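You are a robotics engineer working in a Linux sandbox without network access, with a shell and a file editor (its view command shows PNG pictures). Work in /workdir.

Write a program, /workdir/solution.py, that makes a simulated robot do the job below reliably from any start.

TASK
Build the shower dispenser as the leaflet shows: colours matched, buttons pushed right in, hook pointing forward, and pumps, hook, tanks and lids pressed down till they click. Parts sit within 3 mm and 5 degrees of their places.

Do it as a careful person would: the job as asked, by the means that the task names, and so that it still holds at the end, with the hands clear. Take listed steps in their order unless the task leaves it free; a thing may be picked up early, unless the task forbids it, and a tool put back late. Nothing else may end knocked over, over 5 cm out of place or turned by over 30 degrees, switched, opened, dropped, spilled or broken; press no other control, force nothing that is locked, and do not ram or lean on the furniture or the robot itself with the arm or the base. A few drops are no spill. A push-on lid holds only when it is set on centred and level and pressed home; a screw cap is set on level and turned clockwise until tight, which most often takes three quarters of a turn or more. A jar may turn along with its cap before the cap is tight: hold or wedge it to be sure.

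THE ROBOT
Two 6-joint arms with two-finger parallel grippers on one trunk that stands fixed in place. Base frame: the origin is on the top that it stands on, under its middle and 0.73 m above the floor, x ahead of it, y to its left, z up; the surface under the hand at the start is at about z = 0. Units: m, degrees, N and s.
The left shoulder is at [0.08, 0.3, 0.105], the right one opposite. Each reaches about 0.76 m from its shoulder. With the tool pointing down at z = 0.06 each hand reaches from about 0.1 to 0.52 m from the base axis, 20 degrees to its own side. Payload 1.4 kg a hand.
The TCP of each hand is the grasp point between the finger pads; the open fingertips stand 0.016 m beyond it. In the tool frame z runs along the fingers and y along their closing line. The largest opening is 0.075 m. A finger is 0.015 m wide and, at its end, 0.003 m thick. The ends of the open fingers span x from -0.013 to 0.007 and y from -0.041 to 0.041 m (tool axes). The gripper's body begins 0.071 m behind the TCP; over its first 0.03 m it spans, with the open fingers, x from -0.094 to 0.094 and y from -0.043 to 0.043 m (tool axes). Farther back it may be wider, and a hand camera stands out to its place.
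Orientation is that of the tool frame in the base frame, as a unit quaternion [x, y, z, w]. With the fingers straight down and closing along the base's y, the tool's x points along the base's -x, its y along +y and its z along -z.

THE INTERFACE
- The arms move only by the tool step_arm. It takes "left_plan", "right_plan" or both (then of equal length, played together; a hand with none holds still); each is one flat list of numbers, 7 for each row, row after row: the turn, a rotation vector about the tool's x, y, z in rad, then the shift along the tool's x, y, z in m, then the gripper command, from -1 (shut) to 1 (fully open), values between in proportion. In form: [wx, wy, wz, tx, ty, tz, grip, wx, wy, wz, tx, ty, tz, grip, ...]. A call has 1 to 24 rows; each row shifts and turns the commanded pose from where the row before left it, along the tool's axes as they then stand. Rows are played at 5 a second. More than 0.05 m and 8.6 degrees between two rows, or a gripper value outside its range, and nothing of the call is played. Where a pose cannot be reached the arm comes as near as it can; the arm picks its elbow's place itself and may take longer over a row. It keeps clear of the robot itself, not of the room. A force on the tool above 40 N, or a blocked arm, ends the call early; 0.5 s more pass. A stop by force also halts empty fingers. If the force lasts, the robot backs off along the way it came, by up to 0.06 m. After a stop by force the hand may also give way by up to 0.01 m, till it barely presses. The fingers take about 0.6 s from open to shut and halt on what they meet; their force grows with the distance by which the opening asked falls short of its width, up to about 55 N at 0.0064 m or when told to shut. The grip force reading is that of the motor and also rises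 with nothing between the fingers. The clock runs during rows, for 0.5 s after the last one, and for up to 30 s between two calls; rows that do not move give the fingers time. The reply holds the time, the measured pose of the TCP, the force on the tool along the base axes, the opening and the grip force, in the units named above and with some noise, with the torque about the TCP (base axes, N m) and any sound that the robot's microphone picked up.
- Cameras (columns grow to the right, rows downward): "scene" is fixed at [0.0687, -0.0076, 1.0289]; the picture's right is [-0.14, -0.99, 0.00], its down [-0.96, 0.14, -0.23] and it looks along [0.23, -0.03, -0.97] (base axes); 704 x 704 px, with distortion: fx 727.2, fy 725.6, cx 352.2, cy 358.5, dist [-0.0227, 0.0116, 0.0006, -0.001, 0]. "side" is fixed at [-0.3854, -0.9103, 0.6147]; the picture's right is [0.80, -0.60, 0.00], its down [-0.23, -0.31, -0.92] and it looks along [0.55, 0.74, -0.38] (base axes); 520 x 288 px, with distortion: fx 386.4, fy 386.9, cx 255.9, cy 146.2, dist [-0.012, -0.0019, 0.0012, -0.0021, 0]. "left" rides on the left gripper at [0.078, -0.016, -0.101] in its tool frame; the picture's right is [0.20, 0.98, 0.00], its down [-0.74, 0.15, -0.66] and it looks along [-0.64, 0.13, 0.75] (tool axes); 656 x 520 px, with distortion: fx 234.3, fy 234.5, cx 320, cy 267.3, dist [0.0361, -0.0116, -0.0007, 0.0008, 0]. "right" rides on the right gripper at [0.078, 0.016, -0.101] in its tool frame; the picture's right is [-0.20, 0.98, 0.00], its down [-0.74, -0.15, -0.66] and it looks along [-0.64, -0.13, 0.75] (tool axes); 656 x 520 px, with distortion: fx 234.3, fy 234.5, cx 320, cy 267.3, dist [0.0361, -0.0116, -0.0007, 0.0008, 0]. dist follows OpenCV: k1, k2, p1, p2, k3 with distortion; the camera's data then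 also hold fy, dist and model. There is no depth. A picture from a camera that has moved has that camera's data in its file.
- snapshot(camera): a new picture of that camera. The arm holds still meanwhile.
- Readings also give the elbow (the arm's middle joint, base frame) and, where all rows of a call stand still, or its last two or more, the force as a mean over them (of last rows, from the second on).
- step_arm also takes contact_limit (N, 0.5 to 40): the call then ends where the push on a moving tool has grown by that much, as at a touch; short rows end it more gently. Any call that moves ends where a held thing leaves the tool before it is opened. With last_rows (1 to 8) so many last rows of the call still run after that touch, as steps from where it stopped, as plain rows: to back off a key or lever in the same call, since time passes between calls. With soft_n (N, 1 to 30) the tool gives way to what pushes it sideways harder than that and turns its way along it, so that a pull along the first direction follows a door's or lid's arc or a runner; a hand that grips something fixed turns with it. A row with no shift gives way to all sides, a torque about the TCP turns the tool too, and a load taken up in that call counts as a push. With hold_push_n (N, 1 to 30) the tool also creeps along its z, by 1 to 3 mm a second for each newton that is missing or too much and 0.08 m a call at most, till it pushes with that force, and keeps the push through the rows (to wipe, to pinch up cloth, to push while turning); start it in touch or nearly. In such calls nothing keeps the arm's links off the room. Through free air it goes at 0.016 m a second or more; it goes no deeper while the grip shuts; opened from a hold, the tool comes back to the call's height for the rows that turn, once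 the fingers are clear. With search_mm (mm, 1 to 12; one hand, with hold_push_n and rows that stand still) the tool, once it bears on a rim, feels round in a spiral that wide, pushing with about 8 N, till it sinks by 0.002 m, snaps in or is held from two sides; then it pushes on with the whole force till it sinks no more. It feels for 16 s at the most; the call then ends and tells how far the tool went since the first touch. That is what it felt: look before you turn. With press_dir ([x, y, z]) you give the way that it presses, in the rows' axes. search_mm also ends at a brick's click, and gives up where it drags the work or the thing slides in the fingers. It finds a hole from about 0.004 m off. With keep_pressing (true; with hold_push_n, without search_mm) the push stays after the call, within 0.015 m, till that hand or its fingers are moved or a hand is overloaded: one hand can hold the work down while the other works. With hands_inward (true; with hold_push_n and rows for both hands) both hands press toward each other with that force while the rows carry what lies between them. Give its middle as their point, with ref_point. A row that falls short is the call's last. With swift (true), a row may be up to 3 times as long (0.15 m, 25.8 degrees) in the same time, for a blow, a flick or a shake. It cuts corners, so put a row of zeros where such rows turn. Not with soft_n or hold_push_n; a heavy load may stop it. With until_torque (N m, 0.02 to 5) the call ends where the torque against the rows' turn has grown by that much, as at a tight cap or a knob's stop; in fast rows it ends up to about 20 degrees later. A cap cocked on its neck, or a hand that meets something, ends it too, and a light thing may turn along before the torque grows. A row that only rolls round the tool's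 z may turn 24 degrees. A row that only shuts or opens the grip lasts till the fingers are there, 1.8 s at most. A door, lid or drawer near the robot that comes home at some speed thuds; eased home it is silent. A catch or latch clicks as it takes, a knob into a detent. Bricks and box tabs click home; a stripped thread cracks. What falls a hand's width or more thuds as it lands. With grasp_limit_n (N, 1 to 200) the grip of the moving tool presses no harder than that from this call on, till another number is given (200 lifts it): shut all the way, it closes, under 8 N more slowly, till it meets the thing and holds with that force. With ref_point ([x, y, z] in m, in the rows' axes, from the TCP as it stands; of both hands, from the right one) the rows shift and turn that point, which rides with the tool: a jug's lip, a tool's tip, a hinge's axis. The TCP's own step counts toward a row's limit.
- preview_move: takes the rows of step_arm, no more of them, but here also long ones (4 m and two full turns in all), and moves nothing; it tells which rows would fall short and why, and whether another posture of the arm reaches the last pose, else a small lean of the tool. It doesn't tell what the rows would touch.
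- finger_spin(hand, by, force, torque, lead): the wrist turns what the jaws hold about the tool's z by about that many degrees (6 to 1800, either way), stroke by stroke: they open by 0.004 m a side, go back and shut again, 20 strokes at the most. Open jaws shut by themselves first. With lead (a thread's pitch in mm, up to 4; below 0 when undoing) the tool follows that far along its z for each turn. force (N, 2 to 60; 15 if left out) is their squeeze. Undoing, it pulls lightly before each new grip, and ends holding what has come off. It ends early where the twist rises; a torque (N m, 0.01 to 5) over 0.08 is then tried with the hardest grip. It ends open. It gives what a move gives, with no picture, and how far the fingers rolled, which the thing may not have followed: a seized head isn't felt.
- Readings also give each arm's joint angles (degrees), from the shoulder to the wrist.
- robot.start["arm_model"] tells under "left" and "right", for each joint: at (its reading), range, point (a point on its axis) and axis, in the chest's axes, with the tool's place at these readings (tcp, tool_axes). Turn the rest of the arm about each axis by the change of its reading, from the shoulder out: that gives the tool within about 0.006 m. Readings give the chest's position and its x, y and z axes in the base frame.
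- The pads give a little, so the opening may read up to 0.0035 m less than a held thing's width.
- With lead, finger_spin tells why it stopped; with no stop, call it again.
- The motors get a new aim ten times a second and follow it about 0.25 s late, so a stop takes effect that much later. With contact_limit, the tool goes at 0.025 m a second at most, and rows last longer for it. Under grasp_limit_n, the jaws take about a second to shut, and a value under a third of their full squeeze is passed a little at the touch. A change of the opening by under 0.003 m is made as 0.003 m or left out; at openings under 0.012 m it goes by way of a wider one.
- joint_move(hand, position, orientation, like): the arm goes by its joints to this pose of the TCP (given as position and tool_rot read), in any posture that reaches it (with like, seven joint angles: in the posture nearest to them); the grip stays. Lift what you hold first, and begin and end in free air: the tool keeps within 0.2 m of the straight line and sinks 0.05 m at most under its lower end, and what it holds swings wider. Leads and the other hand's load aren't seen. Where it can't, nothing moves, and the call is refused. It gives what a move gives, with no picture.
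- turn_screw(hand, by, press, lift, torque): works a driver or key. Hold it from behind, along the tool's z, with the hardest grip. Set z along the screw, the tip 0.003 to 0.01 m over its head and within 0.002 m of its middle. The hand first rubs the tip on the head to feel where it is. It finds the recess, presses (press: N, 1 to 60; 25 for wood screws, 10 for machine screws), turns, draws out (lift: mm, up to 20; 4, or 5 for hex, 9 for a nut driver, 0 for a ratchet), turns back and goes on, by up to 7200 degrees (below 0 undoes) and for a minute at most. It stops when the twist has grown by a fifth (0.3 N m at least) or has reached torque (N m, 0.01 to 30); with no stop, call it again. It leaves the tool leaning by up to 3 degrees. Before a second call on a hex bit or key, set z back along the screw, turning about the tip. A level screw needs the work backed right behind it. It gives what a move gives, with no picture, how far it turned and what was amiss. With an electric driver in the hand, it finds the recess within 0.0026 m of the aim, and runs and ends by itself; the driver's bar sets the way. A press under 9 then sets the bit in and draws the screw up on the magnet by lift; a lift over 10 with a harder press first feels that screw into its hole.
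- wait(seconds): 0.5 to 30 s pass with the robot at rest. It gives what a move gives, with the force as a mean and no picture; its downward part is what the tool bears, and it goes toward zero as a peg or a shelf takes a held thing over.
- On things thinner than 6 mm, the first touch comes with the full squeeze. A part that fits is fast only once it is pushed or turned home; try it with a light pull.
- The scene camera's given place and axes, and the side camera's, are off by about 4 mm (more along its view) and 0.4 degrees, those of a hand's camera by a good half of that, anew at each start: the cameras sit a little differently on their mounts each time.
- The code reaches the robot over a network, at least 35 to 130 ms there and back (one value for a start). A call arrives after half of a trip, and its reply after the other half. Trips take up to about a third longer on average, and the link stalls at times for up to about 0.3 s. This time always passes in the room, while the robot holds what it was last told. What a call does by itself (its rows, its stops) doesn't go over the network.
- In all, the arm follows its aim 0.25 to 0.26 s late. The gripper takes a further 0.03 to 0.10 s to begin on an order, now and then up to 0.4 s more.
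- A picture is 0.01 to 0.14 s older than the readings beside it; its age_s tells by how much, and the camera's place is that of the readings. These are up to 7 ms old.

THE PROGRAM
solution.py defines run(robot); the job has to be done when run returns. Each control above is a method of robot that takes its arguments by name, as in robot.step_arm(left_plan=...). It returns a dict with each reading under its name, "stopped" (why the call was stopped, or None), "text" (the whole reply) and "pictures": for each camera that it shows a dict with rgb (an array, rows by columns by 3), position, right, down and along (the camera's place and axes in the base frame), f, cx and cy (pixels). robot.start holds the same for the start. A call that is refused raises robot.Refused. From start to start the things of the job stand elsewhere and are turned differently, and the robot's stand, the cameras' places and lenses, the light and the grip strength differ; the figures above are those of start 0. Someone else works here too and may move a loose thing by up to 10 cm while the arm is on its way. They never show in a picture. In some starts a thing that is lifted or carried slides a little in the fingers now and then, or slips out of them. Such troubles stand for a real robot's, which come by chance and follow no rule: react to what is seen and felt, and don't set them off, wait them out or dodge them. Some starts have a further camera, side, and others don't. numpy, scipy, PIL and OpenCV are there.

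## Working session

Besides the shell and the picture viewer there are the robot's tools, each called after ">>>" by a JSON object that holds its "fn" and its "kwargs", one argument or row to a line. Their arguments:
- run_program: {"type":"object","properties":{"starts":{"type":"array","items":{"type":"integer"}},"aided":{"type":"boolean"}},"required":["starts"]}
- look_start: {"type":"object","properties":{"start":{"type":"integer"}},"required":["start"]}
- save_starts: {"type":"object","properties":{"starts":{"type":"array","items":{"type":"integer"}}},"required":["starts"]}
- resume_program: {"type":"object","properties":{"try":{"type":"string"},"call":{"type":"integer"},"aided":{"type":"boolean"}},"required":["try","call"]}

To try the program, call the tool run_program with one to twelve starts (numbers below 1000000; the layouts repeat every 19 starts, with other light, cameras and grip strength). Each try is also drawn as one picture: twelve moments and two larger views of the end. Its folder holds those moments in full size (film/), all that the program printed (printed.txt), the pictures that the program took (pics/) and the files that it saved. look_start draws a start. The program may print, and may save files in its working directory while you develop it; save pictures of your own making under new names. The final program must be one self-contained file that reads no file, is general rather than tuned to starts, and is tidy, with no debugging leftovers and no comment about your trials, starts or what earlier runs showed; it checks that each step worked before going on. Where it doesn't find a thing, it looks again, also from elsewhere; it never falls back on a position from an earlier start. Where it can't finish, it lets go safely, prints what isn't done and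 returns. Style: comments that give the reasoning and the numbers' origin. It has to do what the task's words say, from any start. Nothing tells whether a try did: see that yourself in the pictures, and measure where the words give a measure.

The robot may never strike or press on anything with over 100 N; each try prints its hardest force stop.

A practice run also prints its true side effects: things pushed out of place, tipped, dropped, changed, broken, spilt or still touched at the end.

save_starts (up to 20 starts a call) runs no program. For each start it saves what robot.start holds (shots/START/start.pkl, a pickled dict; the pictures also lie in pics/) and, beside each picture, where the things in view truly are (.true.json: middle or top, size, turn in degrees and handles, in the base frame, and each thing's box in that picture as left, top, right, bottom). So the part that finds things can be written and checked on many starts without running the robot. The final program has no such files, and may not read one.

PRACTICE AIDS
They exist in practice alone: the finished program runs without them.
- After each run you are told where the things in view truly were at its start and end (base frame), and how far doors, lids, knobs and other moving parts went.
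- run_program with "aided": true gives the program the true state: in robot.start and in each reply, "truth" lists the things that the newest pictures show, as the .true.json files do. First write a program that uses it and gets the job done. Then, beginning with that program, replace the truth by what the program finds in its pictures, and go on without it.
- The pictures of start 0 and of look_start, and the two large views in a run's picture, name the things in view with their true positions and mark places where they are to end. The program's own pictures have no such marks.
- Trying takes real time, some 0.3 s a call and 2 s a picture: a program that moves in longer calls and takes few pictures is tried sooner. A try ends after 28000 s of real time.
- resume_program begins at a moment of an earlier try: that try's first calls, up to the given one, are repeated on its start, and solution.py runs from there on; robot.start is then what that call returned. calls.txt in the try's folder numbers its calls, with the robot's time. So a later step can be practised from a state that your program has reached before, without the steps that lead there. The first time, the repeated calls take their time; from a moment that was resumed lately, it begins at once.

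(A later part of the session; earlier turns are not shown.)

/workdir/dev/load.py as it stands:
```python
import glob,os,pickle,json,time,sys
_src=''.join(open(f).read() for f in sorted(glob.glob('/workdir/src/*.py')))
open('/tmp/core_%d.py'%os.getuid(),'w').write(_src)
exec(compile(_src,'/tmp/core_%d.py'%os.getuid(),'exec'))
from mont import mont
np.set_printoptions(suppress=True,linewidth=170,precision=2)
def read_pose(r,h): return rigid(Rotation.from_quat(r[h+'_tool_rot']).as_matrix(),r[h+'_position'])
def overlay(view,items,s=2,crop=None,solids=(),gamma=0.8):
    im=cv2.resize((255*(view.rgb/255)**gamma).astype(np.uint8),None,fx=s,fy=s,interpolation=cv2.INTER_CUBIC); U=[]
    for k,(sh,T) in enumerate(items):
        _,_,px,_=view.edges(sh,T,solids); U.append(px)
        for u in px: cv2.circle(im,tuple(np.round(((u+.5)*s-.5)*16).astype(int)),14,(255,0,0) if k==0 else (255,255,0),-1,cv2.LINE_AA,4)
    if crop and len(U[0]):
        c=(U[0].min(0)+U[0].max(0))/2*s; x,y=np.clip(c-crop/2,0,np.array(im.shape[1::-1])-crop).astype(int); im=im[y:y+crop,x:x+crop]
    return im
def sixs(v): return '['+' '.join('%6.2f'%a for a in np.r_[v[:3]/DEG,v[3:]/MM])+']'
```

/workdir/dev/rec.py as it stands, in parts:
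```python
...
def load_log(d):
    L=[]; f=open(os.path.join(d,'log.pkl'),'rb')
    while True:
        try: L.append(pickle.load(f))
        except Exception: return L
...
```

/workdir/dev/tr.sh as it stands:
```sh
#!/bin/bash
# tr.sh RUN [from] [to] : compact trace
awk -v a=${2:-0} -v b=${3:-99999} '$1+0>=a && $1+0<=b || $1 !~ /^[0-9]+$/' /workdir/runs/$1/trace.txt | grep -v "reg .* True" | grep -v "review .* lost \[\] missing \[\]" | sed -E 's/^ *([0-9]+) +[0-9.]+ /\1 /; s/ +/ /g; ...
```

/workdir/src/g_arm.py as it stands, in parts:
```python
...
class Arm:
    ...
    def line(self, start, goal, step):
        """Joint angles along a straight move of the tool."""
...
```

View /workdir/v/a.png

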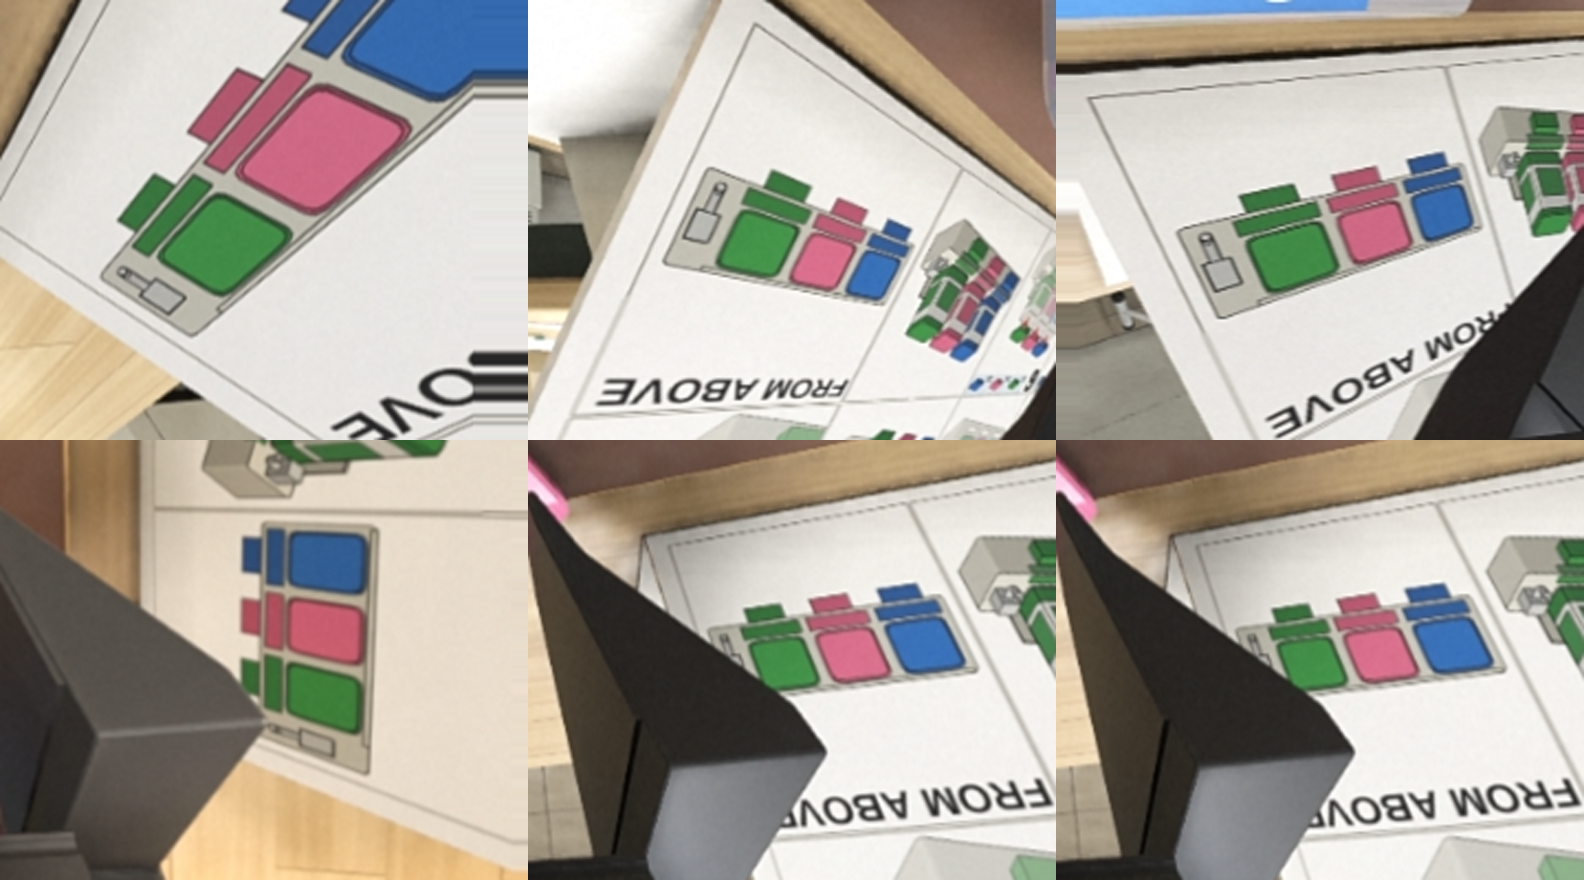

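```bash
cd /workdir; cat > /tmp/leaf2.py <<'E'
import cv2,numpy as np
im=cv2.imread('/workdir/v/a.png')
out=[]
for src in ([(1177,229),(1463,163),(1483,229),(1218,320)],[(706,166),(914,243),(886,306),(662,264)]):
    dst=np.array([(0,0),(222,0),(222,81),(0,81)])*5+[50,150]
    H=cv2.getPerspectiveTransform(np.float32(src),np.float32(dst)); w=cv2.warpPerspective(im,H,(1220,600),flags=cv2.INTER_CUBIC)
    for mm in (0,12,16.5): cv2.line(w,(0,int(150-5*mm)),(1220,int(150-5*mm)),(0,0,255),1); cv2.putText(w,str(mm),(0,int(148-5*mm)),0,0.5,(0,0,255))
    out.append(w[:420])
cv2.imwrite('/workdir/v/b.png',np.vstack(out))
E
python3 /tmp/leaf2.py
```

```text
(no output)
```

View /workdir/v/b.png

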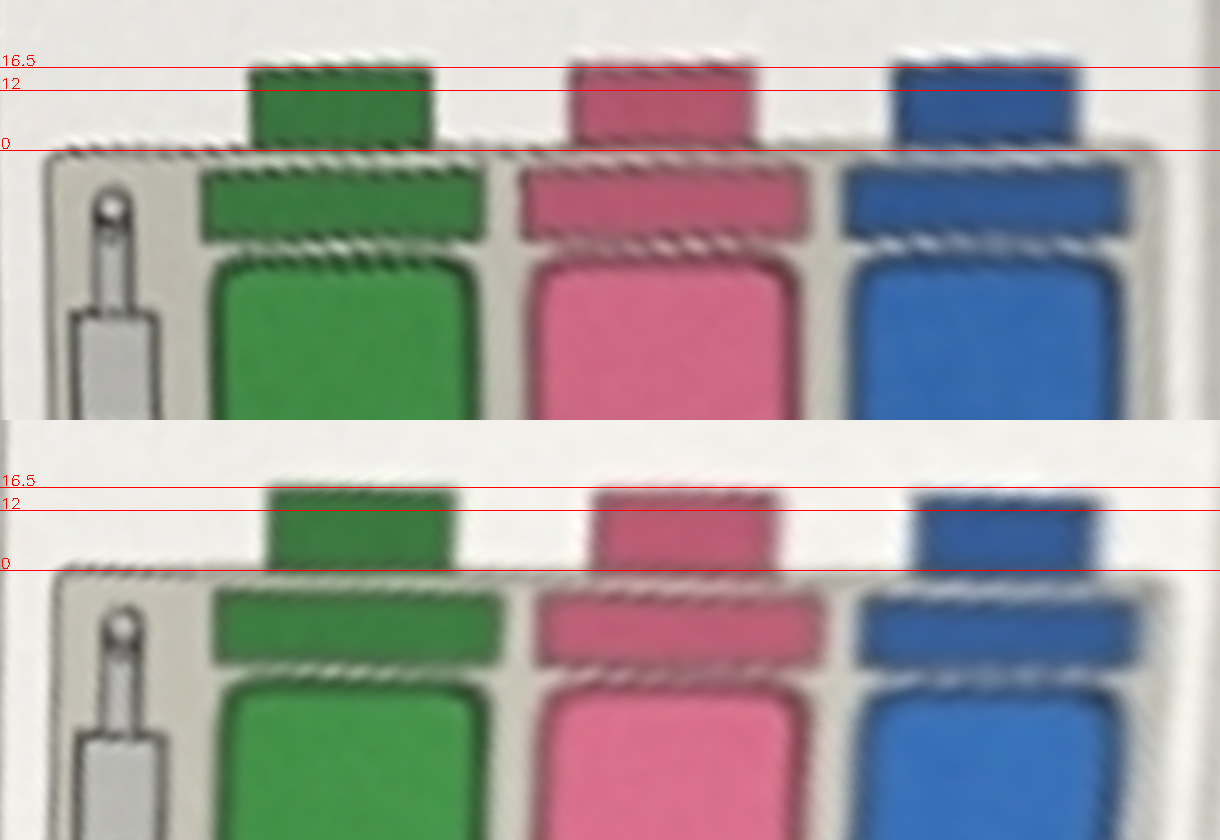

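```bash
cd /workdir; bash dev/tr.sh 016_start35 0 130 | cut -c1-190; cat dev/t37.py
```

```text
0 TEXT head pan, tilt: [-18.5, 59.9]
0 TEXT head pan, tilt: [-18.5, 59.9]
1 TEXT head pan, tilt: [-18.5, 59.9]
2 TEXT head pan, tilt: [-18.5, 59.9]
3 TEXT head pan, tilt: [-18.5, 59.9]
4 TEXT head pan, tilt: [-18.5, 59.9]
5 TEXT head pan, tilt: [-18.5, 59.9]
6 TEXT head pan, tilt: [-18.5, 59.9]
8 TEXT head pan, tilt: [-18.5, 59.9]
9 TEXT head pan, tilt: [-18.5, 59.9]
11 TEXT head pan, tilt: [-18.5, 59.9]
13 TEXT head pan, tilt: [-18.5, 59.9]
14 TEXT head pan, tilt: [-18.5, 59.9]
16 TEXT head pan, tilt: [-18.5, 59.9]
18 TEXT head pan, tilt: [-18.5, 59.9]
19 TEXT head pan, tilt: [-18.5, 59.9]
20 TEXT head pan, tilt: [-18.5, 59.9]
21 TEXT head pan, tilt: [-18.5, 59.9]
22 TEXT head pan, tilt: [-18.5, 59.9]
24 TEXT head pan, tilt: [-18.5, 59.9]
25 TEXT head pan, tilt: [-18.5, 59.9]
27 TEXT head pan, tilt: [-18.5, 59.9]
28 TEXT head pan, tilt: [-18.5, 59.9]
30 TEXT head pan, tilt: [-18.5, 59.9]
31 TEXT head pan, tilt: [-18.5, 59.9]
33 TEXT head pan, tilt: [-18.5, 59.9]
34 TEXT head pan, tilt: [-18.5, 59.9]
34 ADVANCE ['green button']
35 review False lost [] missing ['pump', 'pump', 'blue button']
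35 pick green button [-80 273 23] up[0 0 1] cost 10.4 right lean 10 w36 true [-81 273 23] tilt 0 yaw -90.0, est-true [1.1 -0.2 -0]
35 pick green button [-80 273 23] up[0 0 1] cost 10.4 right lean 10 w36 true [-81 273 23] tilt 0 yaw -90.0, est-true [1.1 -0.2 -0]
36 TEXT head pan, tilt: [-18.5, 59.9]
37 TEXT head pan, tilt: [-18.5, 59.9]
38 review True lost [] missing ['pump', 'pump', 'blue button']
38 pick green button [-79 273 23] up[-0 0 1] cost 9.8 right lean 10 w36 true [-81 273 23] tilt 0 yaw -90.0, est-true [2 0.1 -0.2]
39 TEXT head pan, tilt: [-18.5, 59.9]
40 TEXT head pan, tilt: [-18.5, 59.9]
41 TEXT head pan, tilt: [-18.5, 59.9]
41 settle x3 0.9 [0.16 -0.00 0.11 -0.79 0.45 0.27]
42 TEXT head pan, tilt: [-18.5, 59.9]
42 glide [-0.26 -0.56 -1.6] F [1.1 4.7 0.9]
43 TEXT head pan, tilt: [-18.5, 59.9]
43 fingers 0.0 -> 35.0 53.1
44 TEXT head pan, tilt: [-18.5, 59.9]
44 glide [-0.48 -1.17 -5.66] F [-0.6 -0.3 -2.7]
45 hand 0.56/39 [0.06 -0.49 -0.18 0.23 -0.06 -0.14] gap 35.0
45 true [-81 272 56] tilt 1 yaw -89.0, est-true [1.4 0 0.2]
45 place SEAT12 [-48 -51 38] up[0 0 1] lean 10
46 TEXT head pan, tilt: [-18.5, 59.9]
47 hand 0.54/39 [-0.00 1.36 0.11 0.14 0.07 -0.25] gap 35.0
47 true [-70 -49 65] tilt 1 yaw -90.0, est-true [1.4 0.5 -1.1]
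48 TEXT head pan, tilt: [-18.5, 59.9]
48 glide [-1.21 -0.36 -0.88] F [-0.4 -1.3 1.6]
49 TEXT head pan, tilt: [-18.5, 59.9]
50 TEXT head pan, tilt: [-18.5, 59.9]
51 TEXT head pan, tilt: [-18.5, 59.9]
51 settle x3 0.7 [-0.11 -0.16 -0.06 -0.59 -0.63 -0.25]
52 hand 0.64/39 [0.14 0.46 -0.14 0.60 -0.03 -1.53] gap 35.0
52 true [-64 -52 39] tilt 1 yaw -90.0, est-true [0.9 0.1 0.6]
53 TEXT head pan, tilt: [-18.5, 59.9]
54 TEXT head pan, tilt: [-18.5, 59.9]
55 TEXT head pan, tilt: [-18.5, 59.9]
55 settle x3 0.4 [0.30 0.22 0.35 0.76 0.71 -0.18]
56 hand 0.64/39 [-0.02 0.58 -0.11 0.47 0.12 -0.63] gap 35.0
56 true [-64 -51 38] tilt 1 yaw -91.0, est-true [0.2 0.5 0.4]
56 gate [-0.23 0.78 -0.32 -1.30 0.52 0.41]
57 TEXT head pan, tilt: [-18.5, 59.9]
57 glide [-3.23 0.46 0.22] F [-4.7 -0.1 0]
58 TEXT head pan, tilt: [-18.5, 59.9]
58 bear 4 [-1.97 0.42 0.38] F [-3.5 2.2 0.2] lag 5.9
59 TEXT head pan, tilt: [-18.5, 59.9]
60 hand 0.70/25 [0.01 0.58 -0.08 0.05 0.08 0.05] gap 35.0
60 true [-51 -51 37] tilt 1 yaw -90.0, est-true [-0.1 0.8 1.1]
60 sink True [-3.65 0.83 0.05]
61 TEXT head pan, tilt: [-18.5, 59.9]
61 fingers 43.0 -> 43.0 0.0
62 TEXT head pan, tilt: [-18.5, 59.9]
62 glide [-0.06 -0.77 1.18] F [2.8 -0.4 2.1]
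62 ADVANCE ['green button']
62 push green button left cost 2.0 lean 55
63 TEXT head pan, tilt: [-18.5, 59.9]
64 TEXT head pan, tilt: [-18.5, 59.9]
65 TEXT head pan, tilt: [-18.5, 59.9]
66 TEXT head pan, tilt: [-18.5, 59.9]
67 TEXT left hand out of reach, approached as far as the arm can: row 12 (row 12: the arm would meet the other arm; short by 0.016 m and 1.0 degrees) | head pan, tilt: [-18.5, 59.9]
68 TEXT head pan, tilt: [-18.5, 59.9]
68 TROUBLE the left arm was stopped (out of reach)
68 ADVANCE ['green button']
68 push green button left cost 3.4 lean 55
69 TEXT head pan, tilt: [-18.5, 59.9]
70 TROUBLE the green button is not in its seat
70 ADVANCE ['green button']
71 TEXT head pan, tilt: [-18.5, 59.9]
72 TEXT head pan, tilt: [-18.5, 59.9]
73 TEXT head pan, tilt: [-18.5, 59.9]
74 TEXT head pan, tilt: [-18.5, 59.9]
75 review False lost [] missing ['pump', 'pump', 'blue button', 'green button']
75 TROUBLE missing
75 ADVANCE ['hook']
76 review False lost [] missing ['pump', 'pump', 'blue button', 'green button']
76 pick hook [-50 -190 20] up[-0 -1 -0] cost 4.0 right lean 40 w24 true [-62 -197 20] tilt 90 yaw -145.0, est-true [1.2 0.8 0]
76 pick hook [-50 -190 20] up[-0 -1 -0] cost 4.0 right lean 40 w24 true [-62 -197 20] tilt 90 yaw -145.0, est-true [1.2 0.8 0]
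77 TEXT head pan, tilt: [-18.5, 59.9]
78 reg right False 0.40/63 x6 [0.29 0.18 -0.33 1.39 -0.83 0.43]
78 review True lost [] missing ['pump', 'pump', 'green button']
78 pick hook [-53 -193 20] up[-0 -1 -0] cost 3.4 right lean 40 w24 true [-62 -197 20] tilt 90 yaw -145.0, est-true [-1.4 -2.9 0.3]
79 TEXT head pan, tilt: [-18.5, 59.9]
80 TEXT head pan, tilt: [-18.5, 59.9]
80 settle x2 0.3 [-0.10 0.19 0.00 -0.19 0.01 0.31]
81 TEXT head pan, tilt: [-18.5, 59.9]
81 glide [0.58 -1.17 3.11] F [-0.2 1 1.8]
82 TEXT head pan, tilt: [-18.5, 59.9]
82 fingers 0.0 -> 23.2 53.0
83 TEXT head pan, tilt: [-18.5, 59.9]
83 glide [-1.31 1.12 -2.34] F [1.2 -0.4 -2.5]
84 reg right False 0.16/43 x6 [0.00 0.00 -0.00 0.01 -0.00 0.00]
84 hand 0.42/81 [0.65 -0.33 -0.31 -1.05 0.27 -0.40] gap 23.2
84 true [-64 -195 54] tilt 89 yaw -12.0, est-true [-1.1 -3 0.6]
84 place stage [-90 -300 34] up[0 0 1] lean 50
85 TEXT head pan, tilt: [-18.5, 59.9]
86 TEXT head pan, tilt: [-18.5, 59.9]
87 hand 0.55/82 [-0.21 0.24 -0.18 -0.34 -0.50 0.86] gap 23.0
87 true [-87 -285 100] tilt 2 yaw 180.0, est-true [2.8 -0.3 -1.2]
88 TEXT head pan, tilt: [-18.5, 59.9]
88 glide [0.06 -2.74 6.85] F [-0.2 0.3 5.9]
89 TEXT head pan, tilt: [-18.5, 59.9]
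89 glide [0.81 -3.08 17.32] F [-3.2 2.3 10.8]
90 TEXT head pan, tilt: [-18.5, 59.9]
90 fingers 31.0 -> 31.0 7.2
91 TEXT head pan, tilt: [-18.5, 59.9]
91 glide [-0.67 -0.04 -2.45] F [1.2 -0.9 -3.4]
91 pick hook [-90 -300 34] up[0 0 1] cost 1.3 right lean 10 w16 true [-86 -282 36] tilt 0 yaw 162.0, est-true [-4 -5.5 -0.5]
92 TEXT head pan, tilt: [-18.5, 59.9]
93 TEXT head pan, tilt: [-18.5, 59.9]
94 review True lost [] missing ['pump', 'pump', 'green button']
94 pick hook [-89 -294 34] up[0 -0 1] cost 1.7 right lean 10 w16 true [-86 -282 36] tilt 0 yaw 162.0, est-true [1.4 -0.4 -0.5]
95 TEXT head pan, tilt: [-18.5, 59.9]
96 review True lost [] missing ['pump', 'pump', 'green button']
96 pick hook [-89 -294 34] up[0 -0 1] cost 1.2 right lean 10 w16 true [-86 -282 36] tilt 0 yaw 162.0, est-true [0.8 0 -0.5]
97 TEXT head pan, tilt: [-18.5, 59.9]
97 settle x1 0.7 [0.27 -0.26 0.00 -0.68 0.39 -0.71]
98 TEXT head pan, tilt: [-18.5, 59.9]
98 glide [0.31 -1.32 0.43] F [-0.5 -0.5 1.2]
99 TEXT head pan, tilt: [-18.5, 59.9]
99 fingers 0.0 -> 15.2 53.4
100 TEXT head pan, tilt: [-18.5, 59.9]
100 glide [0.2 -0.15 -3.64] F [0.8 -1 -2.6]
101 hand 0.43/44 [0.02 0.40 0.17 -0.20 0.07 -0.26] gap 15.2
101 true [-86 -281 81] tilt 1 yaw 163.0, est-true [1.3 0.4 -0.3]
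101 place SEAT8 [5 -97 76] up[0 0 1] lean 11
102 TEXT head pan, tilt: [-18.5, 59.9]
103 hand 0.42/44 [-0.07 -0.29 -0.06 0.15 0.01 -0.12] gap 15.2
103 true [-10 -102 109] tilt 2 yaw -89.0, est-true [4.5 1.9 -3.5]
104 TEXT head pan, tilt: [-18.5, 59.9]
105 TEXT head pan, tilt: [-18.5, 59.9]
106 TEXT head pan, tilt: [-18.5, 59.9]
107 TEXT head pan, tilt: [-18.5, 59.9]
108 TEXT head pan, tilt: [-18.5, 59.9]
109 TEXT head pan, tilt: [-18.5, 59.9]
109 settle x6 0.5 [-0.02 -0.05 -0.09 0.24 0.37 -0.36]
110 hand 0.39/44 [-0.14 -0.10 -0.11 0.20 0.07 -0.50] gap 15.0
110 true [-12 -98 92] tilt 3 yaw -90.0, est-true [4.1 1.1 -2.8]
110 gate [0.28 0.53 0.29 0.07 0.68 0.54]
111 TEXT head pan, tilt: [-18.5, 59.9]
111 glide [1.85 0.4 7.45] F [2.1 -0.9 7.1]
112 TEXT head pan, tilt: [-18.5, 59.9]
112 bear 4 [2.64 -0.7 7.68] F [-2.8 -0.3 4.4] lag 1.1
113 TEXT head pan, tilt: [-18.5, 59.9]
113 bear 7 [2.29 -0.32 7.5] F [-2.8 1.3 5.6] lag 1.4
114 TEXT head pan, tilt: [-18.5, 59.9]
115 hand 0.45/44 [-0.09 -0.36 -0.07 0.01 0.02 -0.35] gap 15.0
115 true [-10 -98 88] tilt 5 yaw -90.0, est-true [4.1 1 -1.7]
115 sink False [2.15 0.53 8.87]
116 TEXT head pan, tilt: [-18.5, 59.9]
116 glide [-0.18 0.56 -0.19] F [-1 -1 -2.2]
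117 TEXT head pan, tilt: [-18.5, 59.9]
118 TEXT head pan, tilt: [-18.5, 59.9]
118 settle x2 0.5 [-0.15 0.41 -0.10 -0.20 -0.54 0.84]
119 hand 0.43/44 [-0.10 0.14 -0.01 0.04 0.01 0.10] gap 15.0
119 true [-12 -100 89] tilt 4 yaw -90.0, est-true [4.6 1.6 -1.9]
119 gate [0.28 0.94 0.00 0.55 -0.91 -1.56]
120 TEXT head pan, tilt: [-18.5, 59.9]
120 glide [-0.37 -0.63 0.91] F [3.3 0.5 0.8]
121 TEXT head pan, tilt: [-18.5, 59.9]
122 hand 0.43/44 [-0.08 0.71 0.02 0.11 -0.03 0.46] gap 15.0
122 true [-13 -98 81] tilt 5 yaw -90.0, est-true [4.4 0.6 -3.2]
122 sink True [-0.67 0.07 0.11]
123 TEXT head pan, tilt: [-18.5, 59.9]
123 fingers 23.0 -> 23.0 0.0
124 TEXT head pan, tilt: [-18.5, 59.9]
124 glide [-1.81 -0.36 -0.87] F [-4.6 0.2 -5]
124 ADVANCE ['hook']
124 push hook right cost 0.6 lean 5
125 TEXT head pan, tilt: [-18.5, 59.9]
126 TROUBLE the hook is not in its seat
126 ADVANCE ['hook']
127 TEXT head pan, tilt: [-18.5, 59.9]
128 review False lost ['blue button'] missing ['pump', 'pump', 'hook', 'green button']
128 TROUBLE missing
128 ADVANCE ['hook']
129 review False lost ['blue button'] missing ['pump', 'pump', 'hook', 'green button']
129 TROUBLE missing
130 DONE
from det import *
class Fake:
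    start=pickle.load(open('../shots/0/start.pkl','rb'))
arms=[Arm(Fake,h) for h in SIDE]
b=Bench()
for bx,by in [(0.268,0.062),(0.318,-0.088),(0.318,-0.138),(0.312,-0.188),(0.318,-0.188),(0.325,-0.195)]:
    b.body=shift([bx,by,0]); b.leaflet=b.body@shift(0.178*X)@LEAFLET_LEAN
    for kind in (BUTTON,):
      for p in [p for p in b.parts if p.kind is kind]:
        st=Station(kind,b.seats(p)[0],b.obstacles(p),True); o=[]
        for arm in arms:
            tools,c=st.options(arm,kind.grasps,kind.widths); k=np.unravel_index(c.argmin(),c.shape); t=tools[k]
            if np.isfinite(c[k]):
                q=arm.solve(shift(st.lead[-1])@t); g=arm.gaps(q,0.043,st.boxes)
                o.append('%s %.1f n%d z%s x%s ray %.0f q%s lim %.0f own %.0f'%(arm.hand[0],c[k],np.isfinite(c).sum(),np.round(t[:3,2],1),np.round(t[:3,0],1),between(unit((t@arm.mount)[:3,3]-st.pose[:3,3]),st.out)/DEG,np.round(q/DEG).astype(int),limit_gap(q)/DEG,g[-1]/MM))
        print(bx,by,p.colour,' | '.join(o))
```

```bash
cd /workdir/dev; sed -i 's/| grep -v "reg/| grep -v "TEXT head pan" | grep -v "reg/' tr.sh; cat looks.py det.py rec.py; grep " reg " ../runs/016_start35/trace.txt | sed -n 9,40p | cut -c1-120
```

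```text
"""python3 looks.py RUN n1 n2 ... : redo these looks with the present code (n = number of the snapshot call)"""
from load import *
import rec,load
exec(open('trace.py').read(),vars(load)); from load import *; from load import _tr,_job
def redo(d,n,L=None):
    R=rec.Replay(d) if L is None else L; R.n=n-1; _tr[:]=[None,R]
    job=load_state(R,f'{d}/st/look_{n-1}.pkl'); load.save_state=lambda *a:None
    return job,job.looker,job.look(job.looker)
def show(job,arm,v,s=1.5,crop=None):
    b=job.bench; items=[(BODY,b.body)]+[(p.shape,p.pose) for p in b.others()]
    im=overlay(v,items,s,gamma=0.7); so=v.solids; v.solids=placed(finger_shape(arm.gap),arm.tool(),-0.5*MM)
    for sh,P,col in ([(arm.part.shape,arm.tool()@inverse(arm.grasp),(0,255,255))] if arm.part else [])+[(finger_shape(arm.gap),arm.tool(),(0,255,0))]:
        for u in v.edges(sh,P)[2]: cv2.circle(im,tuple(np.round(((u+.5)*s-.5)*16).astype(int)),14,col,-1,cv2.LINE_AA,4)
    v.solids=so
    if crop:
        c=v.project(carry(arm.tool(),np.array([[0,0,0.01]])))[0]*s; x,y=np.clip(c-crop/2,0,np.array(im.shape[1::-1])-crop).astype(int); im=im[y:y+crop,x:x+crop]
    return im
if __name__=='__main__':
    d=sys.argv[1]; R=rec.Replay(d); ims=[]; ns=[int(a) for a in sys.argv[2:] if a.isdigit()]; zoom='z' in sys.argv
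    for n in ns: ims.append(show(*redo(d,n,R),*((2.5,600) if zoom else (1.4,None))))
    mont(ims,3 if zoom else 2,'../v/a.png',ns)
from load import *
import rec
def truthname(p): return {'pump':'pump unit','hook':'flannel hook'}.get(p.kind.name)
def match(p,T):
    return [t for t in T if (t['name']==truthname(p)) or (p.colour and t['name'].startswith(p.colour) and t['name'].endswith(p.kind.name))]
def centre(p,pose=None):
    pose=p.pose if pose is None else pose
    return carry(pose,np.array([[-0.0125,0,0.0015]]))[0] if p.kind is HOOK else pose[:3,3]
def scene_pic(a):
    if '006_' in a: return [p for p in pickle.load(open(a+'/log.pkl','rb'))['pics'] if p['cam']=='scene'][0]['pic'],int(a.split('start')[1])%19
    if '/' in a:
        f=open(a+'/log.pkl','rb')
        while True:
            n,k,r=pickle.load(f)
            if n=='snapshot' and k['camera']=='scene': return rec.unpack(r)['pictures']['scene'],int(a.split('start')[1])%19
    return pickle.load(open(f'../shots/{a}/start.pkl','rb'))['pictures']['scene'],int(a)
def setup(a):
    pic,s=scene_pic(a); T=json.load(open(f'../shots/{s}/pics/000_scene.true.json'))['things']
    v=View(pic,given_pose(pic)); b=Bench()
    assert b.find_body(v)
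    b.body=shift(np.array([t for t in T if t['name']=='dispenser body'][0]['centre'])*[1,1,0])
    f=b.locate(v,spread(0.5,[8,8,8]),v.pose); v.pose=b.body@inverse(f.pose)@v.pose
    b.find_surroundings(v); return v,b,T,s
def topdown(v,b,w=1000):
    im=overlay(v,[(BODY,b.body)]+([(LEAFLET,b.leaflet)] if b.leaflet is not None else [])+[(p.shape,p.pose) for p in b.others()],2)
    g=np.stack(np.meshgrid(np.linspace(0.6,0.05,int(w*.55)),np.linspace(0.5,-0.5,w),indexing='ij'),-1)+[0,b.body[1,3]]; g=np.concatenate([g,np.full(g.shape[:2]+(1,),0.012)],-1)
    return sample(im,v.project(g)*2+0.5)
"""dev wrapper: records every call, and can replay them."""
import pickle,cv2,numpy as np,os,time
def pack(r):
    r=dict(r)
    if 'pictures' in r: r['pictures']={c:dict(p,rgb=cv2.imencode('.png',p['rgb'],[cv2.IMWRITE_PNG_COMPRESSION,1])[1]) for c,p in r['pictures'].items()}
    return r
def unpack(r):
    r=dict(r)
    if 'pictures' in r: r['pictures']={c:dict(p,rgb=cv2.imdecode(p['rgb'],1)) for c,p in r['pictures'].items()}
    return r
class Rec:
    def __init__(s,robot,n0=0):
        s.robot=robot; s.start=robot.start; s.Refused=robot.Refused; s.f=open('log.pkl','wb'); s.n=n0; s.last=robot.start; s.truth=robot.start.get('truth'); s.time=0
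        s.put(('start',{'n0':n0},pack(robot.start)))
    def put(s,x): pickle.dump(x,s.f); s.f.flush()
    def __getattr__(s,name):
        if name.startswith('__'): raise AttributeError(name)
        def call(**k):
            r=getattr(s.robot,name)(**k); s.n+=1; s.put((name,k,pack(r)))
            if 'left_position' in r: s.last=r; s.time=r['time']
            if r.get('truth'): s.truth=r['truth']
            return r
        return call
def load_log(d):
    L=[]; f=open(os.path.join(d,'log.pkl'),'rb')
    while True:
        try: L.append(pickle.load(f))
        except Exception: return L
class End(BaseException): pass
class Replay:
    class Refused(Exception): pass
    def __init__(s,d,n=0,stop=None):
        s.L=load_log(d); s.start=unpack(s.L[0][2]); s.n0=s.L[0][1].get('n0',0); s.n=s.n0; s.stop=stop or len(s.L)-1+s.n0; s.last=s.start; s.truth=s.start.get('truth'); s.time=0
    def __getattr__(s,name):
        if name.startswith('__'): raise AttributeError(name)
        def call(**k):
            if s.n>=s.stop: raise End('end')
            s.n+=1; nm,kk,r=s.L[s.n-s.n0]
            if nm!=name or set(k)!=set(kk): raise End(f'call {s.n} differs: {nm} {list(kk)} vs {name} {list(k)}')
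            if 'left_position' in r: s.last=r; s.time=r['time']
            if r.get('truth'): s.truth=r['truth']
            return unpack(r)
        return call
  38  121.0   reg right True 0.75/361 x2 [ 0.74 -0.20  0.10 -1.71 -1.36  3.63] 0.2s
  45  134.7   reg right True 0.75/310 x2 [ 0.07 -0.10 -0.04  0.21  0.26  0.59] 0.1s
  47  140.1   reg right True 0.84/320 x2 [-1.05 -0.74  0.23 -2.26  3.18 -2.35] 0.2s
  52  148.1   reg right True 0.84/327 x2 [-0.03  0.05  0.01  0.23 -0.33 -0.03] 0.1s
  56  153.8   reg right True 0.84/324 x2 [ 0.01 -0.02  0.02 -0.13 -0.19 -0.01] 0.1s
  60  159.0   reg right True 0.85/318 x2 [ 0.03 -0.05 -0.03 -0.03 -0.16  0.15] 0.1s
  70  191.6   reg left True 0.66/107 x3 [-0.07  0.67  0.11  1.86  3.10  7.66] 0.2s
  78  217.9   reg right False 0.40/63 x6 [ 0.29  0.18 -0.33  1.39 -0.83  0.43] 0.3s
  84  229.6   reg right False 0.16/43 x6 [ 0.00  0.00 -0.00  0.01 -0.00  0.00] 0.2s
  87  238.5   reg right True 0.63/261 x7 [ 0.55 -1.87  1.46  5.25 -1.13  3.53] 0.6s
  94  254.4   reg right True 0.76/20 x2 [-0.60  1.81 -1.03  5.03  1.37  5.72] 0.1s
  96  257.9   reg right True 0.88/24 x2 [ 0.02  0.16  0.11  0.40 -0.29  0.25] 0.1s
 101  267.8   reg right True 0.89/22 x2 [ 0.01  0.08 -0.04  0.33 -0.10  0.09] 0.1s
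 103  274.1   reg right True 0.74/424 x2 [ 0.20  1.02 -0.50 -4.98 -1.32  2.81] 0.2s
 110  288.1   reg right True 0.69/371 x2 [-0.17  0.68 -0.03 -0.78  0.17  0.37] 0.2s
 115  295.3   reg right True 0.71/361 x2 [-0.23  0.48 -0.20 -0.12  0.85 -0.34] 0.2s
 119  301.8   reg right True 0.70/359 x2 [-0.02  0.38  0.15 -0.37 -0.44  0.74] 0.2s
 122  305.8   reg right True 0.72/348 x2 [-0.11  0.34 -0.24  0.13  0.90  0.24] 0.2s
 126  313.7   reg right True 0.70/212 x2 [-0.32 -1.72  0.34 -0.13 -1.70 -1.18] 0.1s
```

```bash
cd /workdir/dev; python3 looks.py ../runs/016_start35 78 84 103 110 2>&1 | cut -c1-150
```

```text
  78    0.0   reg right False 0.40/63 x6 [ 0.29  0.18 -0.33  1.39 -0.83  0.43] 0.2s
  84    0.0   reg right False 0.16/43 x6 [ 0.00  0.00 -0.00  0.01 -0.00  0.00] 0.2s
  84    0.0   hand 0.42/81 [ 0.65 -0.33 -0.31 -1.05  0.27 -0.40] gap 23.2
  84    0.0     true [ -64. -195.   54.] tilt 89 yaw -12.0, est-true [-1.1 -3.   0.6]
 103    0.0   reg right True 0.74/424 x2 [ 0.20  1.02 -0.50 -4.98 -1.32  2.81] 0.2s
 103    0.0   hand 0.42/44 [-0.07 -0.29 -0.06  0.15  0.01 -0.12] gap 15.2
 103    0.0     true [ -10. -102.  109.] tilt 2 yaw -89.0, est-true [ 4.5  1.9 -3.5]
 110    0.0   reg right True 0.69/371 x2 [-0.17  0.68 -0.03 -0.78  0.17  0.37] 0.1s
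 110    0.0   hand 0.39/44 [-0.14 -0.10 -0.11  0.20  0.07 -0.50] gap 15.0
 110    0.0     true [-12. -98.  92.] tilt 3 yaw -90.0, est-true [ 4.1  1.1 -2.8]
```

View /workdir/v/a.png

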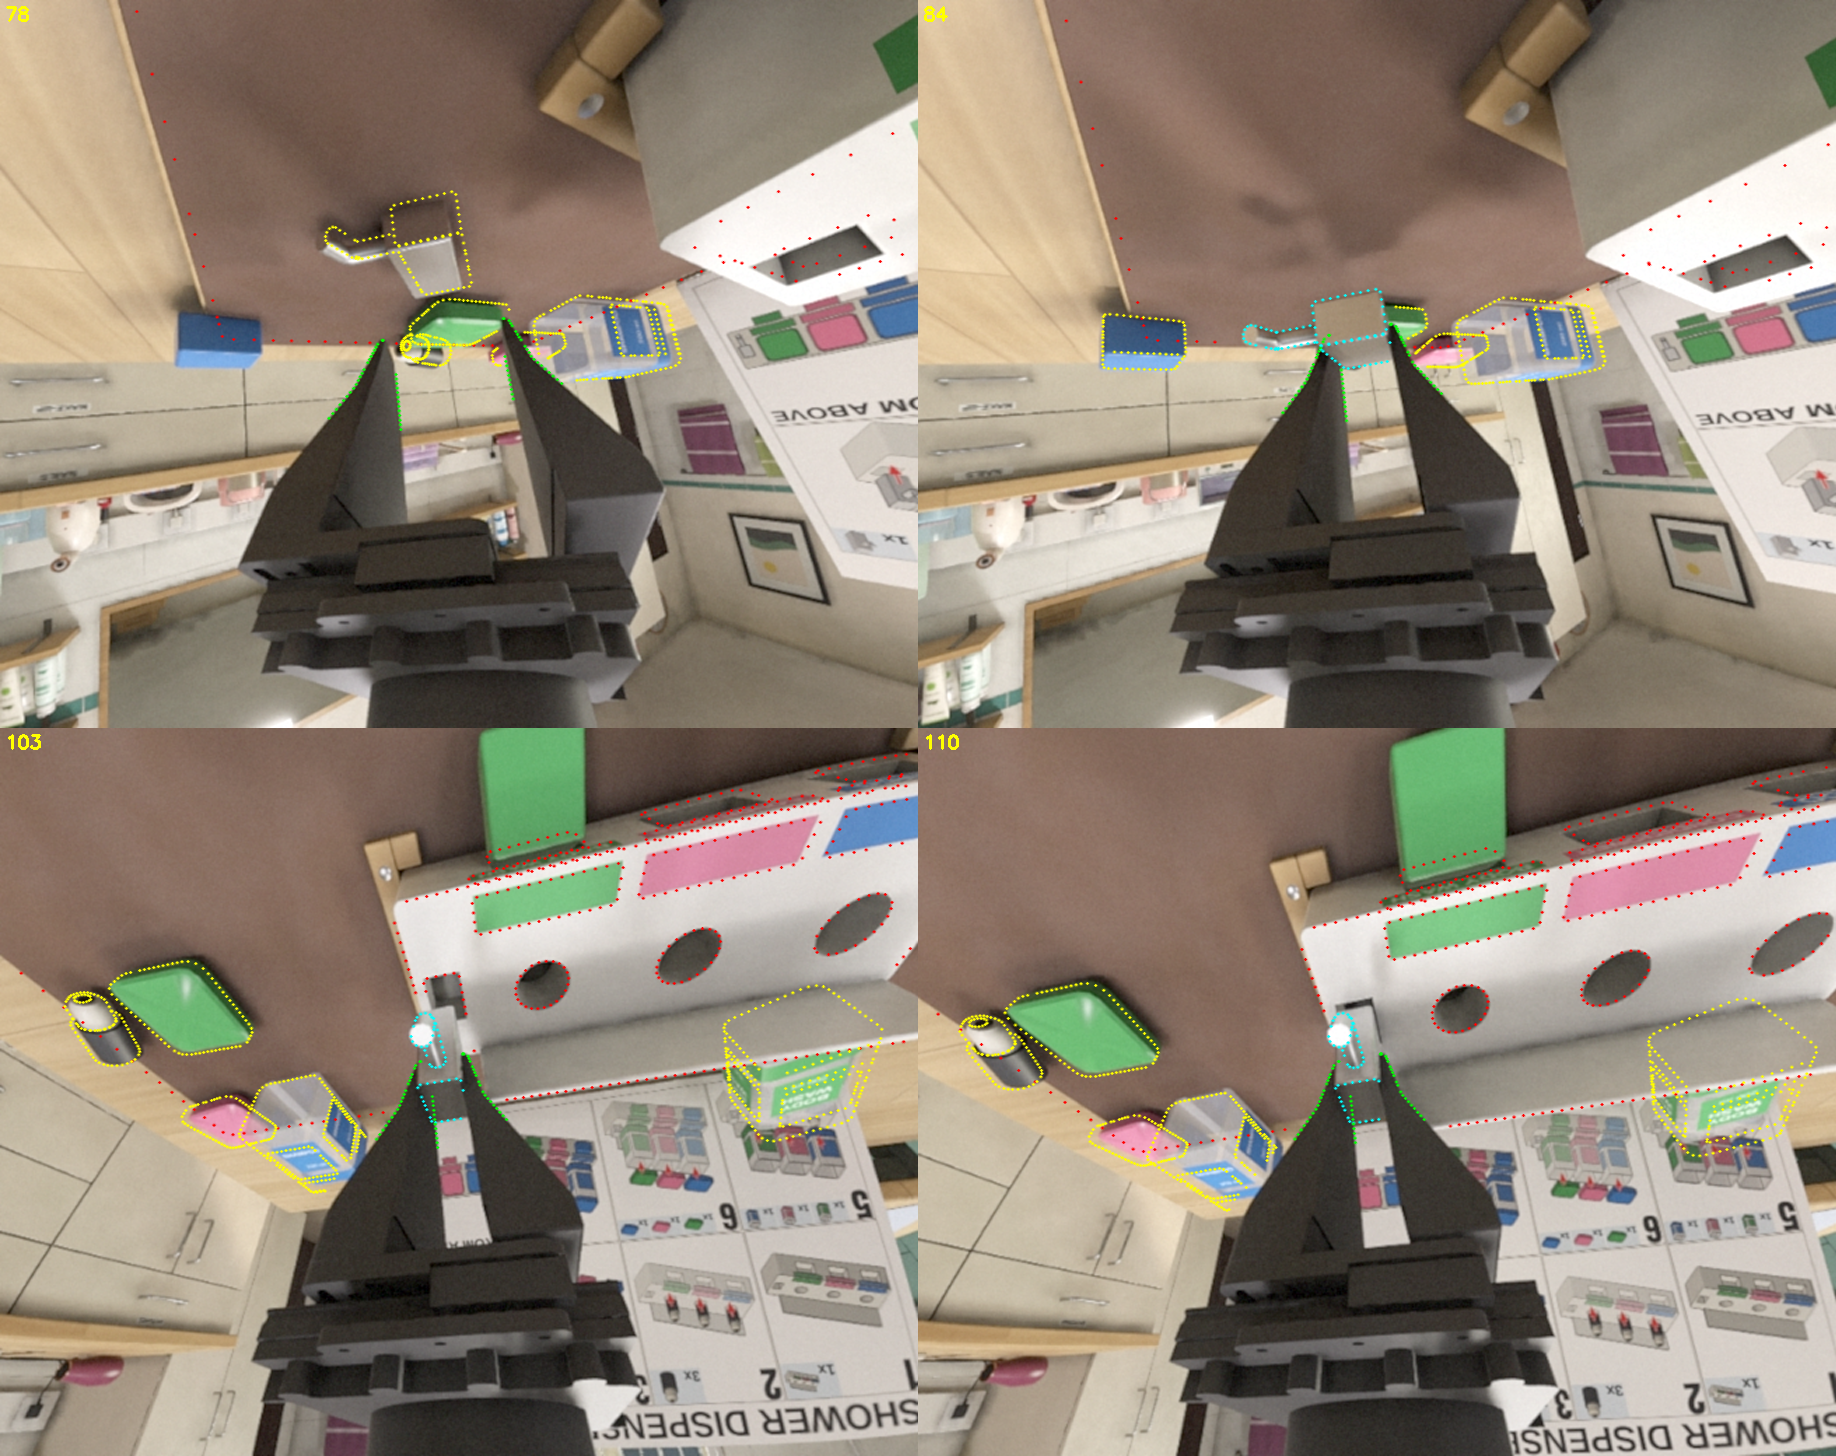

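```bash
cd /workdir/dev; cat > bodyt.py <<'E'
import sys,rec,numpy as np
L=rec.load_log(sys.argv[1]); last=None
names=sys.argv[2:] or ['dispenser body','brown work board']
for n,(nm,k,r) in enumerate(L):
    T=r.get('truth') or []
    cur={t['name']:(tuple(np.round(np.array(t['centre'])*1000).astype(int).tolist()),t['tilt'],t['yaw']) for t in T if t['name'] in names}
    last=last or {}
    for a,b in cur.items():
        if last.get(a)!=b: print(n,a,b); last[a]=b
E
python3 bodyt.py ../runs/016_start35 'dispenser body' 'brown work board' 'flannel hook' | tail -32; python3 bodyt.py ../runs/016_start22; python3 bodyt.py ../runs/016_start21
```

```text
68 flannel hook ((256, -385, 20), 90, -145.0)
68 dispenser body ((315, -189, 61), 6, -90.0)
82 flannel hook ((257, -385, 20), 90, 115.0)
83 flannel hook ((254, -383, 54), 89, -12.0)
85 flannel hook ((251, -435, 77), 18, -160.0)
86 flannel hook ((231, -473, 100), 2, 180.0)
88 flannel hook ((225, -477, 52), 4, 180.0)
89 flannel hook ((225, -478, 54), 8, 179.0)
90 flannel hook ((229, -480, 42), 18, 169.0)
91 flannel hook ((232, -470, 36), 0, 162.0)
99 flannel hook ((233, -470, 36), 0, 163.0)
100 flannel hook ((232, -469, 81), 1, 163.0)
102 flannel hook ((308, -290, 108), 2, -89.0)
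103 flannel hook ((308, -290, 109), 2, -89.0)
104 flannel hook ((306, -286, 91), 3, -90.0)
105 flannel hook ((305, -286, 90), 3, -90.0)
106 flannel hook ((307, -286, 93), 3, -90.0)
107 flannel hook ((305, -287, 91), 3, -90.0)
108 flannel hook ((307, -287, 93), 3, -90.0)
109 flannel hook ((306, -286, 92), 3, -90.0)
111 flannel hook ((308, -286, 88), 5, -90.0)
111 dispenser body ((315, -189, 60), 5, -90.0)
111 brown work board ((322, -175, 9), 0, -90.0)
113 dispenser body ((315, -189, 59), 5, -90.0)
114 dispenser body ((315, -189, 60), 5, -90.0)
114 brown work board ((322, -175, 10), 0, -90.0)
116 flannel hook ((305, -287, 90), 4, -90.0)
116 dispenser body ((315, -189, 61), 6, -90.0)
117 flannel hook ((305, -286, 89), 3, -90.0)
118 flannel hook ((306, -288, 89), 4, -90.0)
120 flannel hook ((305, -286, 81), 5, -90.0)
123 flannel hook ((306, -286, 66), 6, -91.0)
0 dispenser body ((318, 62, 57), 0, -90.0)
0 brown work board ((322, 75, 10), 0, -90.0)
80 dispenser body ((318, 62, 56), 0, -90.0)
82 brown work board ((322, 75, 9), 0, -90.0)
84 dispenser body ((318, 62, 57), 0, -90.0)
84 brown work board ((322, 75, 10), 0, -90.0)
108 dispenser body ((318, 62, 56), 0, -90.0)
109 dispenser body ((318, 62, 57), 0, -90.0)
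123 dispenser body ((318, 62, 56), 0, -90.0)
125 brown work board ((322, 75, 9), 0, -90.0)
127 dispenser body ((318, 62, 57), 0, -90.0)
127 brown work board ((322, 75, 10), 0, -90.0)
0 brown work board ((322, 25, 10), 0, -90.0)
0 dispenser body ((318, 12, 57), 0, -90.0)
69 dispenser body ((317, 12, 57), 0, -90.0)
103 dispenser body ((318, 12, 57), 0, -90.0)
134 brown work board ((323, 25, 10), 0, -90.0)
134 dispenser body ((319, 12, 57), 0, -90.0)
```

```bash
cd /workdir/dev; python3 - <<'E'
import rec,numpy as np
L=rec.load_log('../runs/016_start35')
for n in range(63,71):
    nm,k,r=L[n]
    print(n,nm,{a:(b if len(str(b))<100 else len(b)//7) for a,b in k.items()},r.get('time'),r.get('left_position'),r.get('left_joint angles'),r.get('left_wrist_force'),r.get('right_joint angles'),r.get('stopped'))
    print('    ',[(t['name'],t['centre'],t['tilt']) for t in r['truth'] if t['name'] in('dispenser body','green push button')])
print(L[68][2]['text'][:900])
E
```

```text
63 step_arm {'right_plan': 24} 170.8 [0.0091, 0.5846, 0.31] [-100.3, -10.4, 0.0, 75.4, 75.2, 89.7, -0.2] [0.4, 0.3, -0.2] [-75.8, -14.4, 0.0, 88.3, 75.0, 91.3, 8.2] None
     [('green push button', [0.266, -0.239, 0.035], 11)]
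64 step_arm {'right_plan': 8} 173.0 [0.0091, 0.5846, 0.31] [-100.3, -10.4, 0.0, 75.4, 75.2, 89.7, -0.2] [-0.9, -0.6, -0.5] [-100.1, -9.3, 0.0, 74.3, 75.0, 90.2, 0.2] None
     [('green push button', [0.266, -0.239, 0.035], 11)]
65 step_arm {'left_plan': 24} 178.5 [0.3921, 0.5581, 0.2425] [-31.3, 13.3, 0.0, 68.5, 61.8, 107.2, 1.3] [-2.2, 0.5, -1.2] [-100.2, -9.3, 0.0, 74.2, 75.0, 90.2, 0.1] None
     [('green push button', [0.266, -0.239, 0.035], 11)]
66 step_arm {'left_plan': 24} 183.9 [0.4421, -0.0798, 0.1074] [56.0, 44.8, 0.0, 56.6, 46.6, 129.7, 3.0] [-5.1, 11.6, -2.9] [-100.2, -9.3, 0.0, 74.2, 75.0, 90.2, 0.1] None
     [('green push button', [0.266, -0.239, 0.035], 11), ('dispenser body', [0.318, -0.188, 0.057], 0)]
67 step_arm {'left_plan': 15} 186.8 [0.3024, -0.19, 0.1417] [79.5, 50.8, 0.0, 49.6, 44.0, 153.8, -0.7] [6.8, 10.4, 13.0] [-100.2, -9.2, 0.0, 74.1, 75.0, 90.2, 0.1] None
     [('green push button', [0.261, -0.239, 0.029], 29), ('dispenser body', [0.301, -0.189, 0.068], 21)]
68 joint_move {'hand': 'left', 'position': [0.3024, -0.19, 0.14169999999999972], 'orientation': [0.3979474743998402, 0.7219047148660416, 0.22397043785317625, 0.5199313735877307]} 187.7 [0.3041, -0.1852, 0.1447] [79.4, 50.9, 0.0, 49.2, 45.3, 155.2, -0.8] [-1.0, -10.5, 1.5] [-100.2, -9.3, 0.0, 74.1, 75.0, 90.2, 0.1] None
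     [('green push button', [0.261, -0.239, 0.03], 27), ('dispenser body', [0.315, -0.189, 0.061], 6)]
69 step_arm {'left_plan': 16} 191.6 [0.2142, -0.2429, 0.061] [84.3, 40.3, 0.0, 80.2, 12.2, 123.9, -11.1] [-0.5, 0.4, 1.7] [-100.3, -9.2, 0.0, 74.1, 75.0, 90.2, 0.1] None
     [('green push button', [0.261, -0.239, 0.03], 27), ('dispenser body', [0.315, -0.189, 0.061], 6)]
70 snapshot {'camera': 'left'} None None None None None None
     [('green push button', [0.261, -0.239, 0.03], 27), ('dispenser body', [0.315, -0.189, 0.061], 6)]
time: 187.7
left_position: [0.3041, -0.1852, 0.1447]
left_tool_rot: [0.395, 0.719, 0.238, 0.52]
left_wrist_force: [-1.0, -10.5, 1.5]
left_torque: [0.06, -0.05, 0.09]
left_finger_gap: 0.0
left_grip_force: 40.7
left_joint angles: [79.4, 50.9, 0.0, 49.2, 45.3, 155.2, -0.8]
left_elbow: [0.1008, 0.0791, 0.2709]
right_position: [0.0073, -0.5903, 0.3118]
right_tool_rot: [0.722, 0.601, -0.264, 0.219]
right_wrist_force: [1.3, 0.8, -2.2]
right_torque: [0.01, 0.02, -0.01]
right_finger_gap: 0.043
right_grip_force: 0.0
right_joint angles: [-100.2, -9.3, 0.0, 74.1, 75.0, 90.2, 0.1]
right_elbow: [0.0642, -0.2782, 0.3661]
chest position: [-0.0002, 0.0001, 0.1049]
chest axes: [[1.0, 0.0, 0.0], [0.0, 1.0, 0.0], [0.0, 0.0, 1.0]]
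head pan, tilt: [-18.5, 59.9]
```

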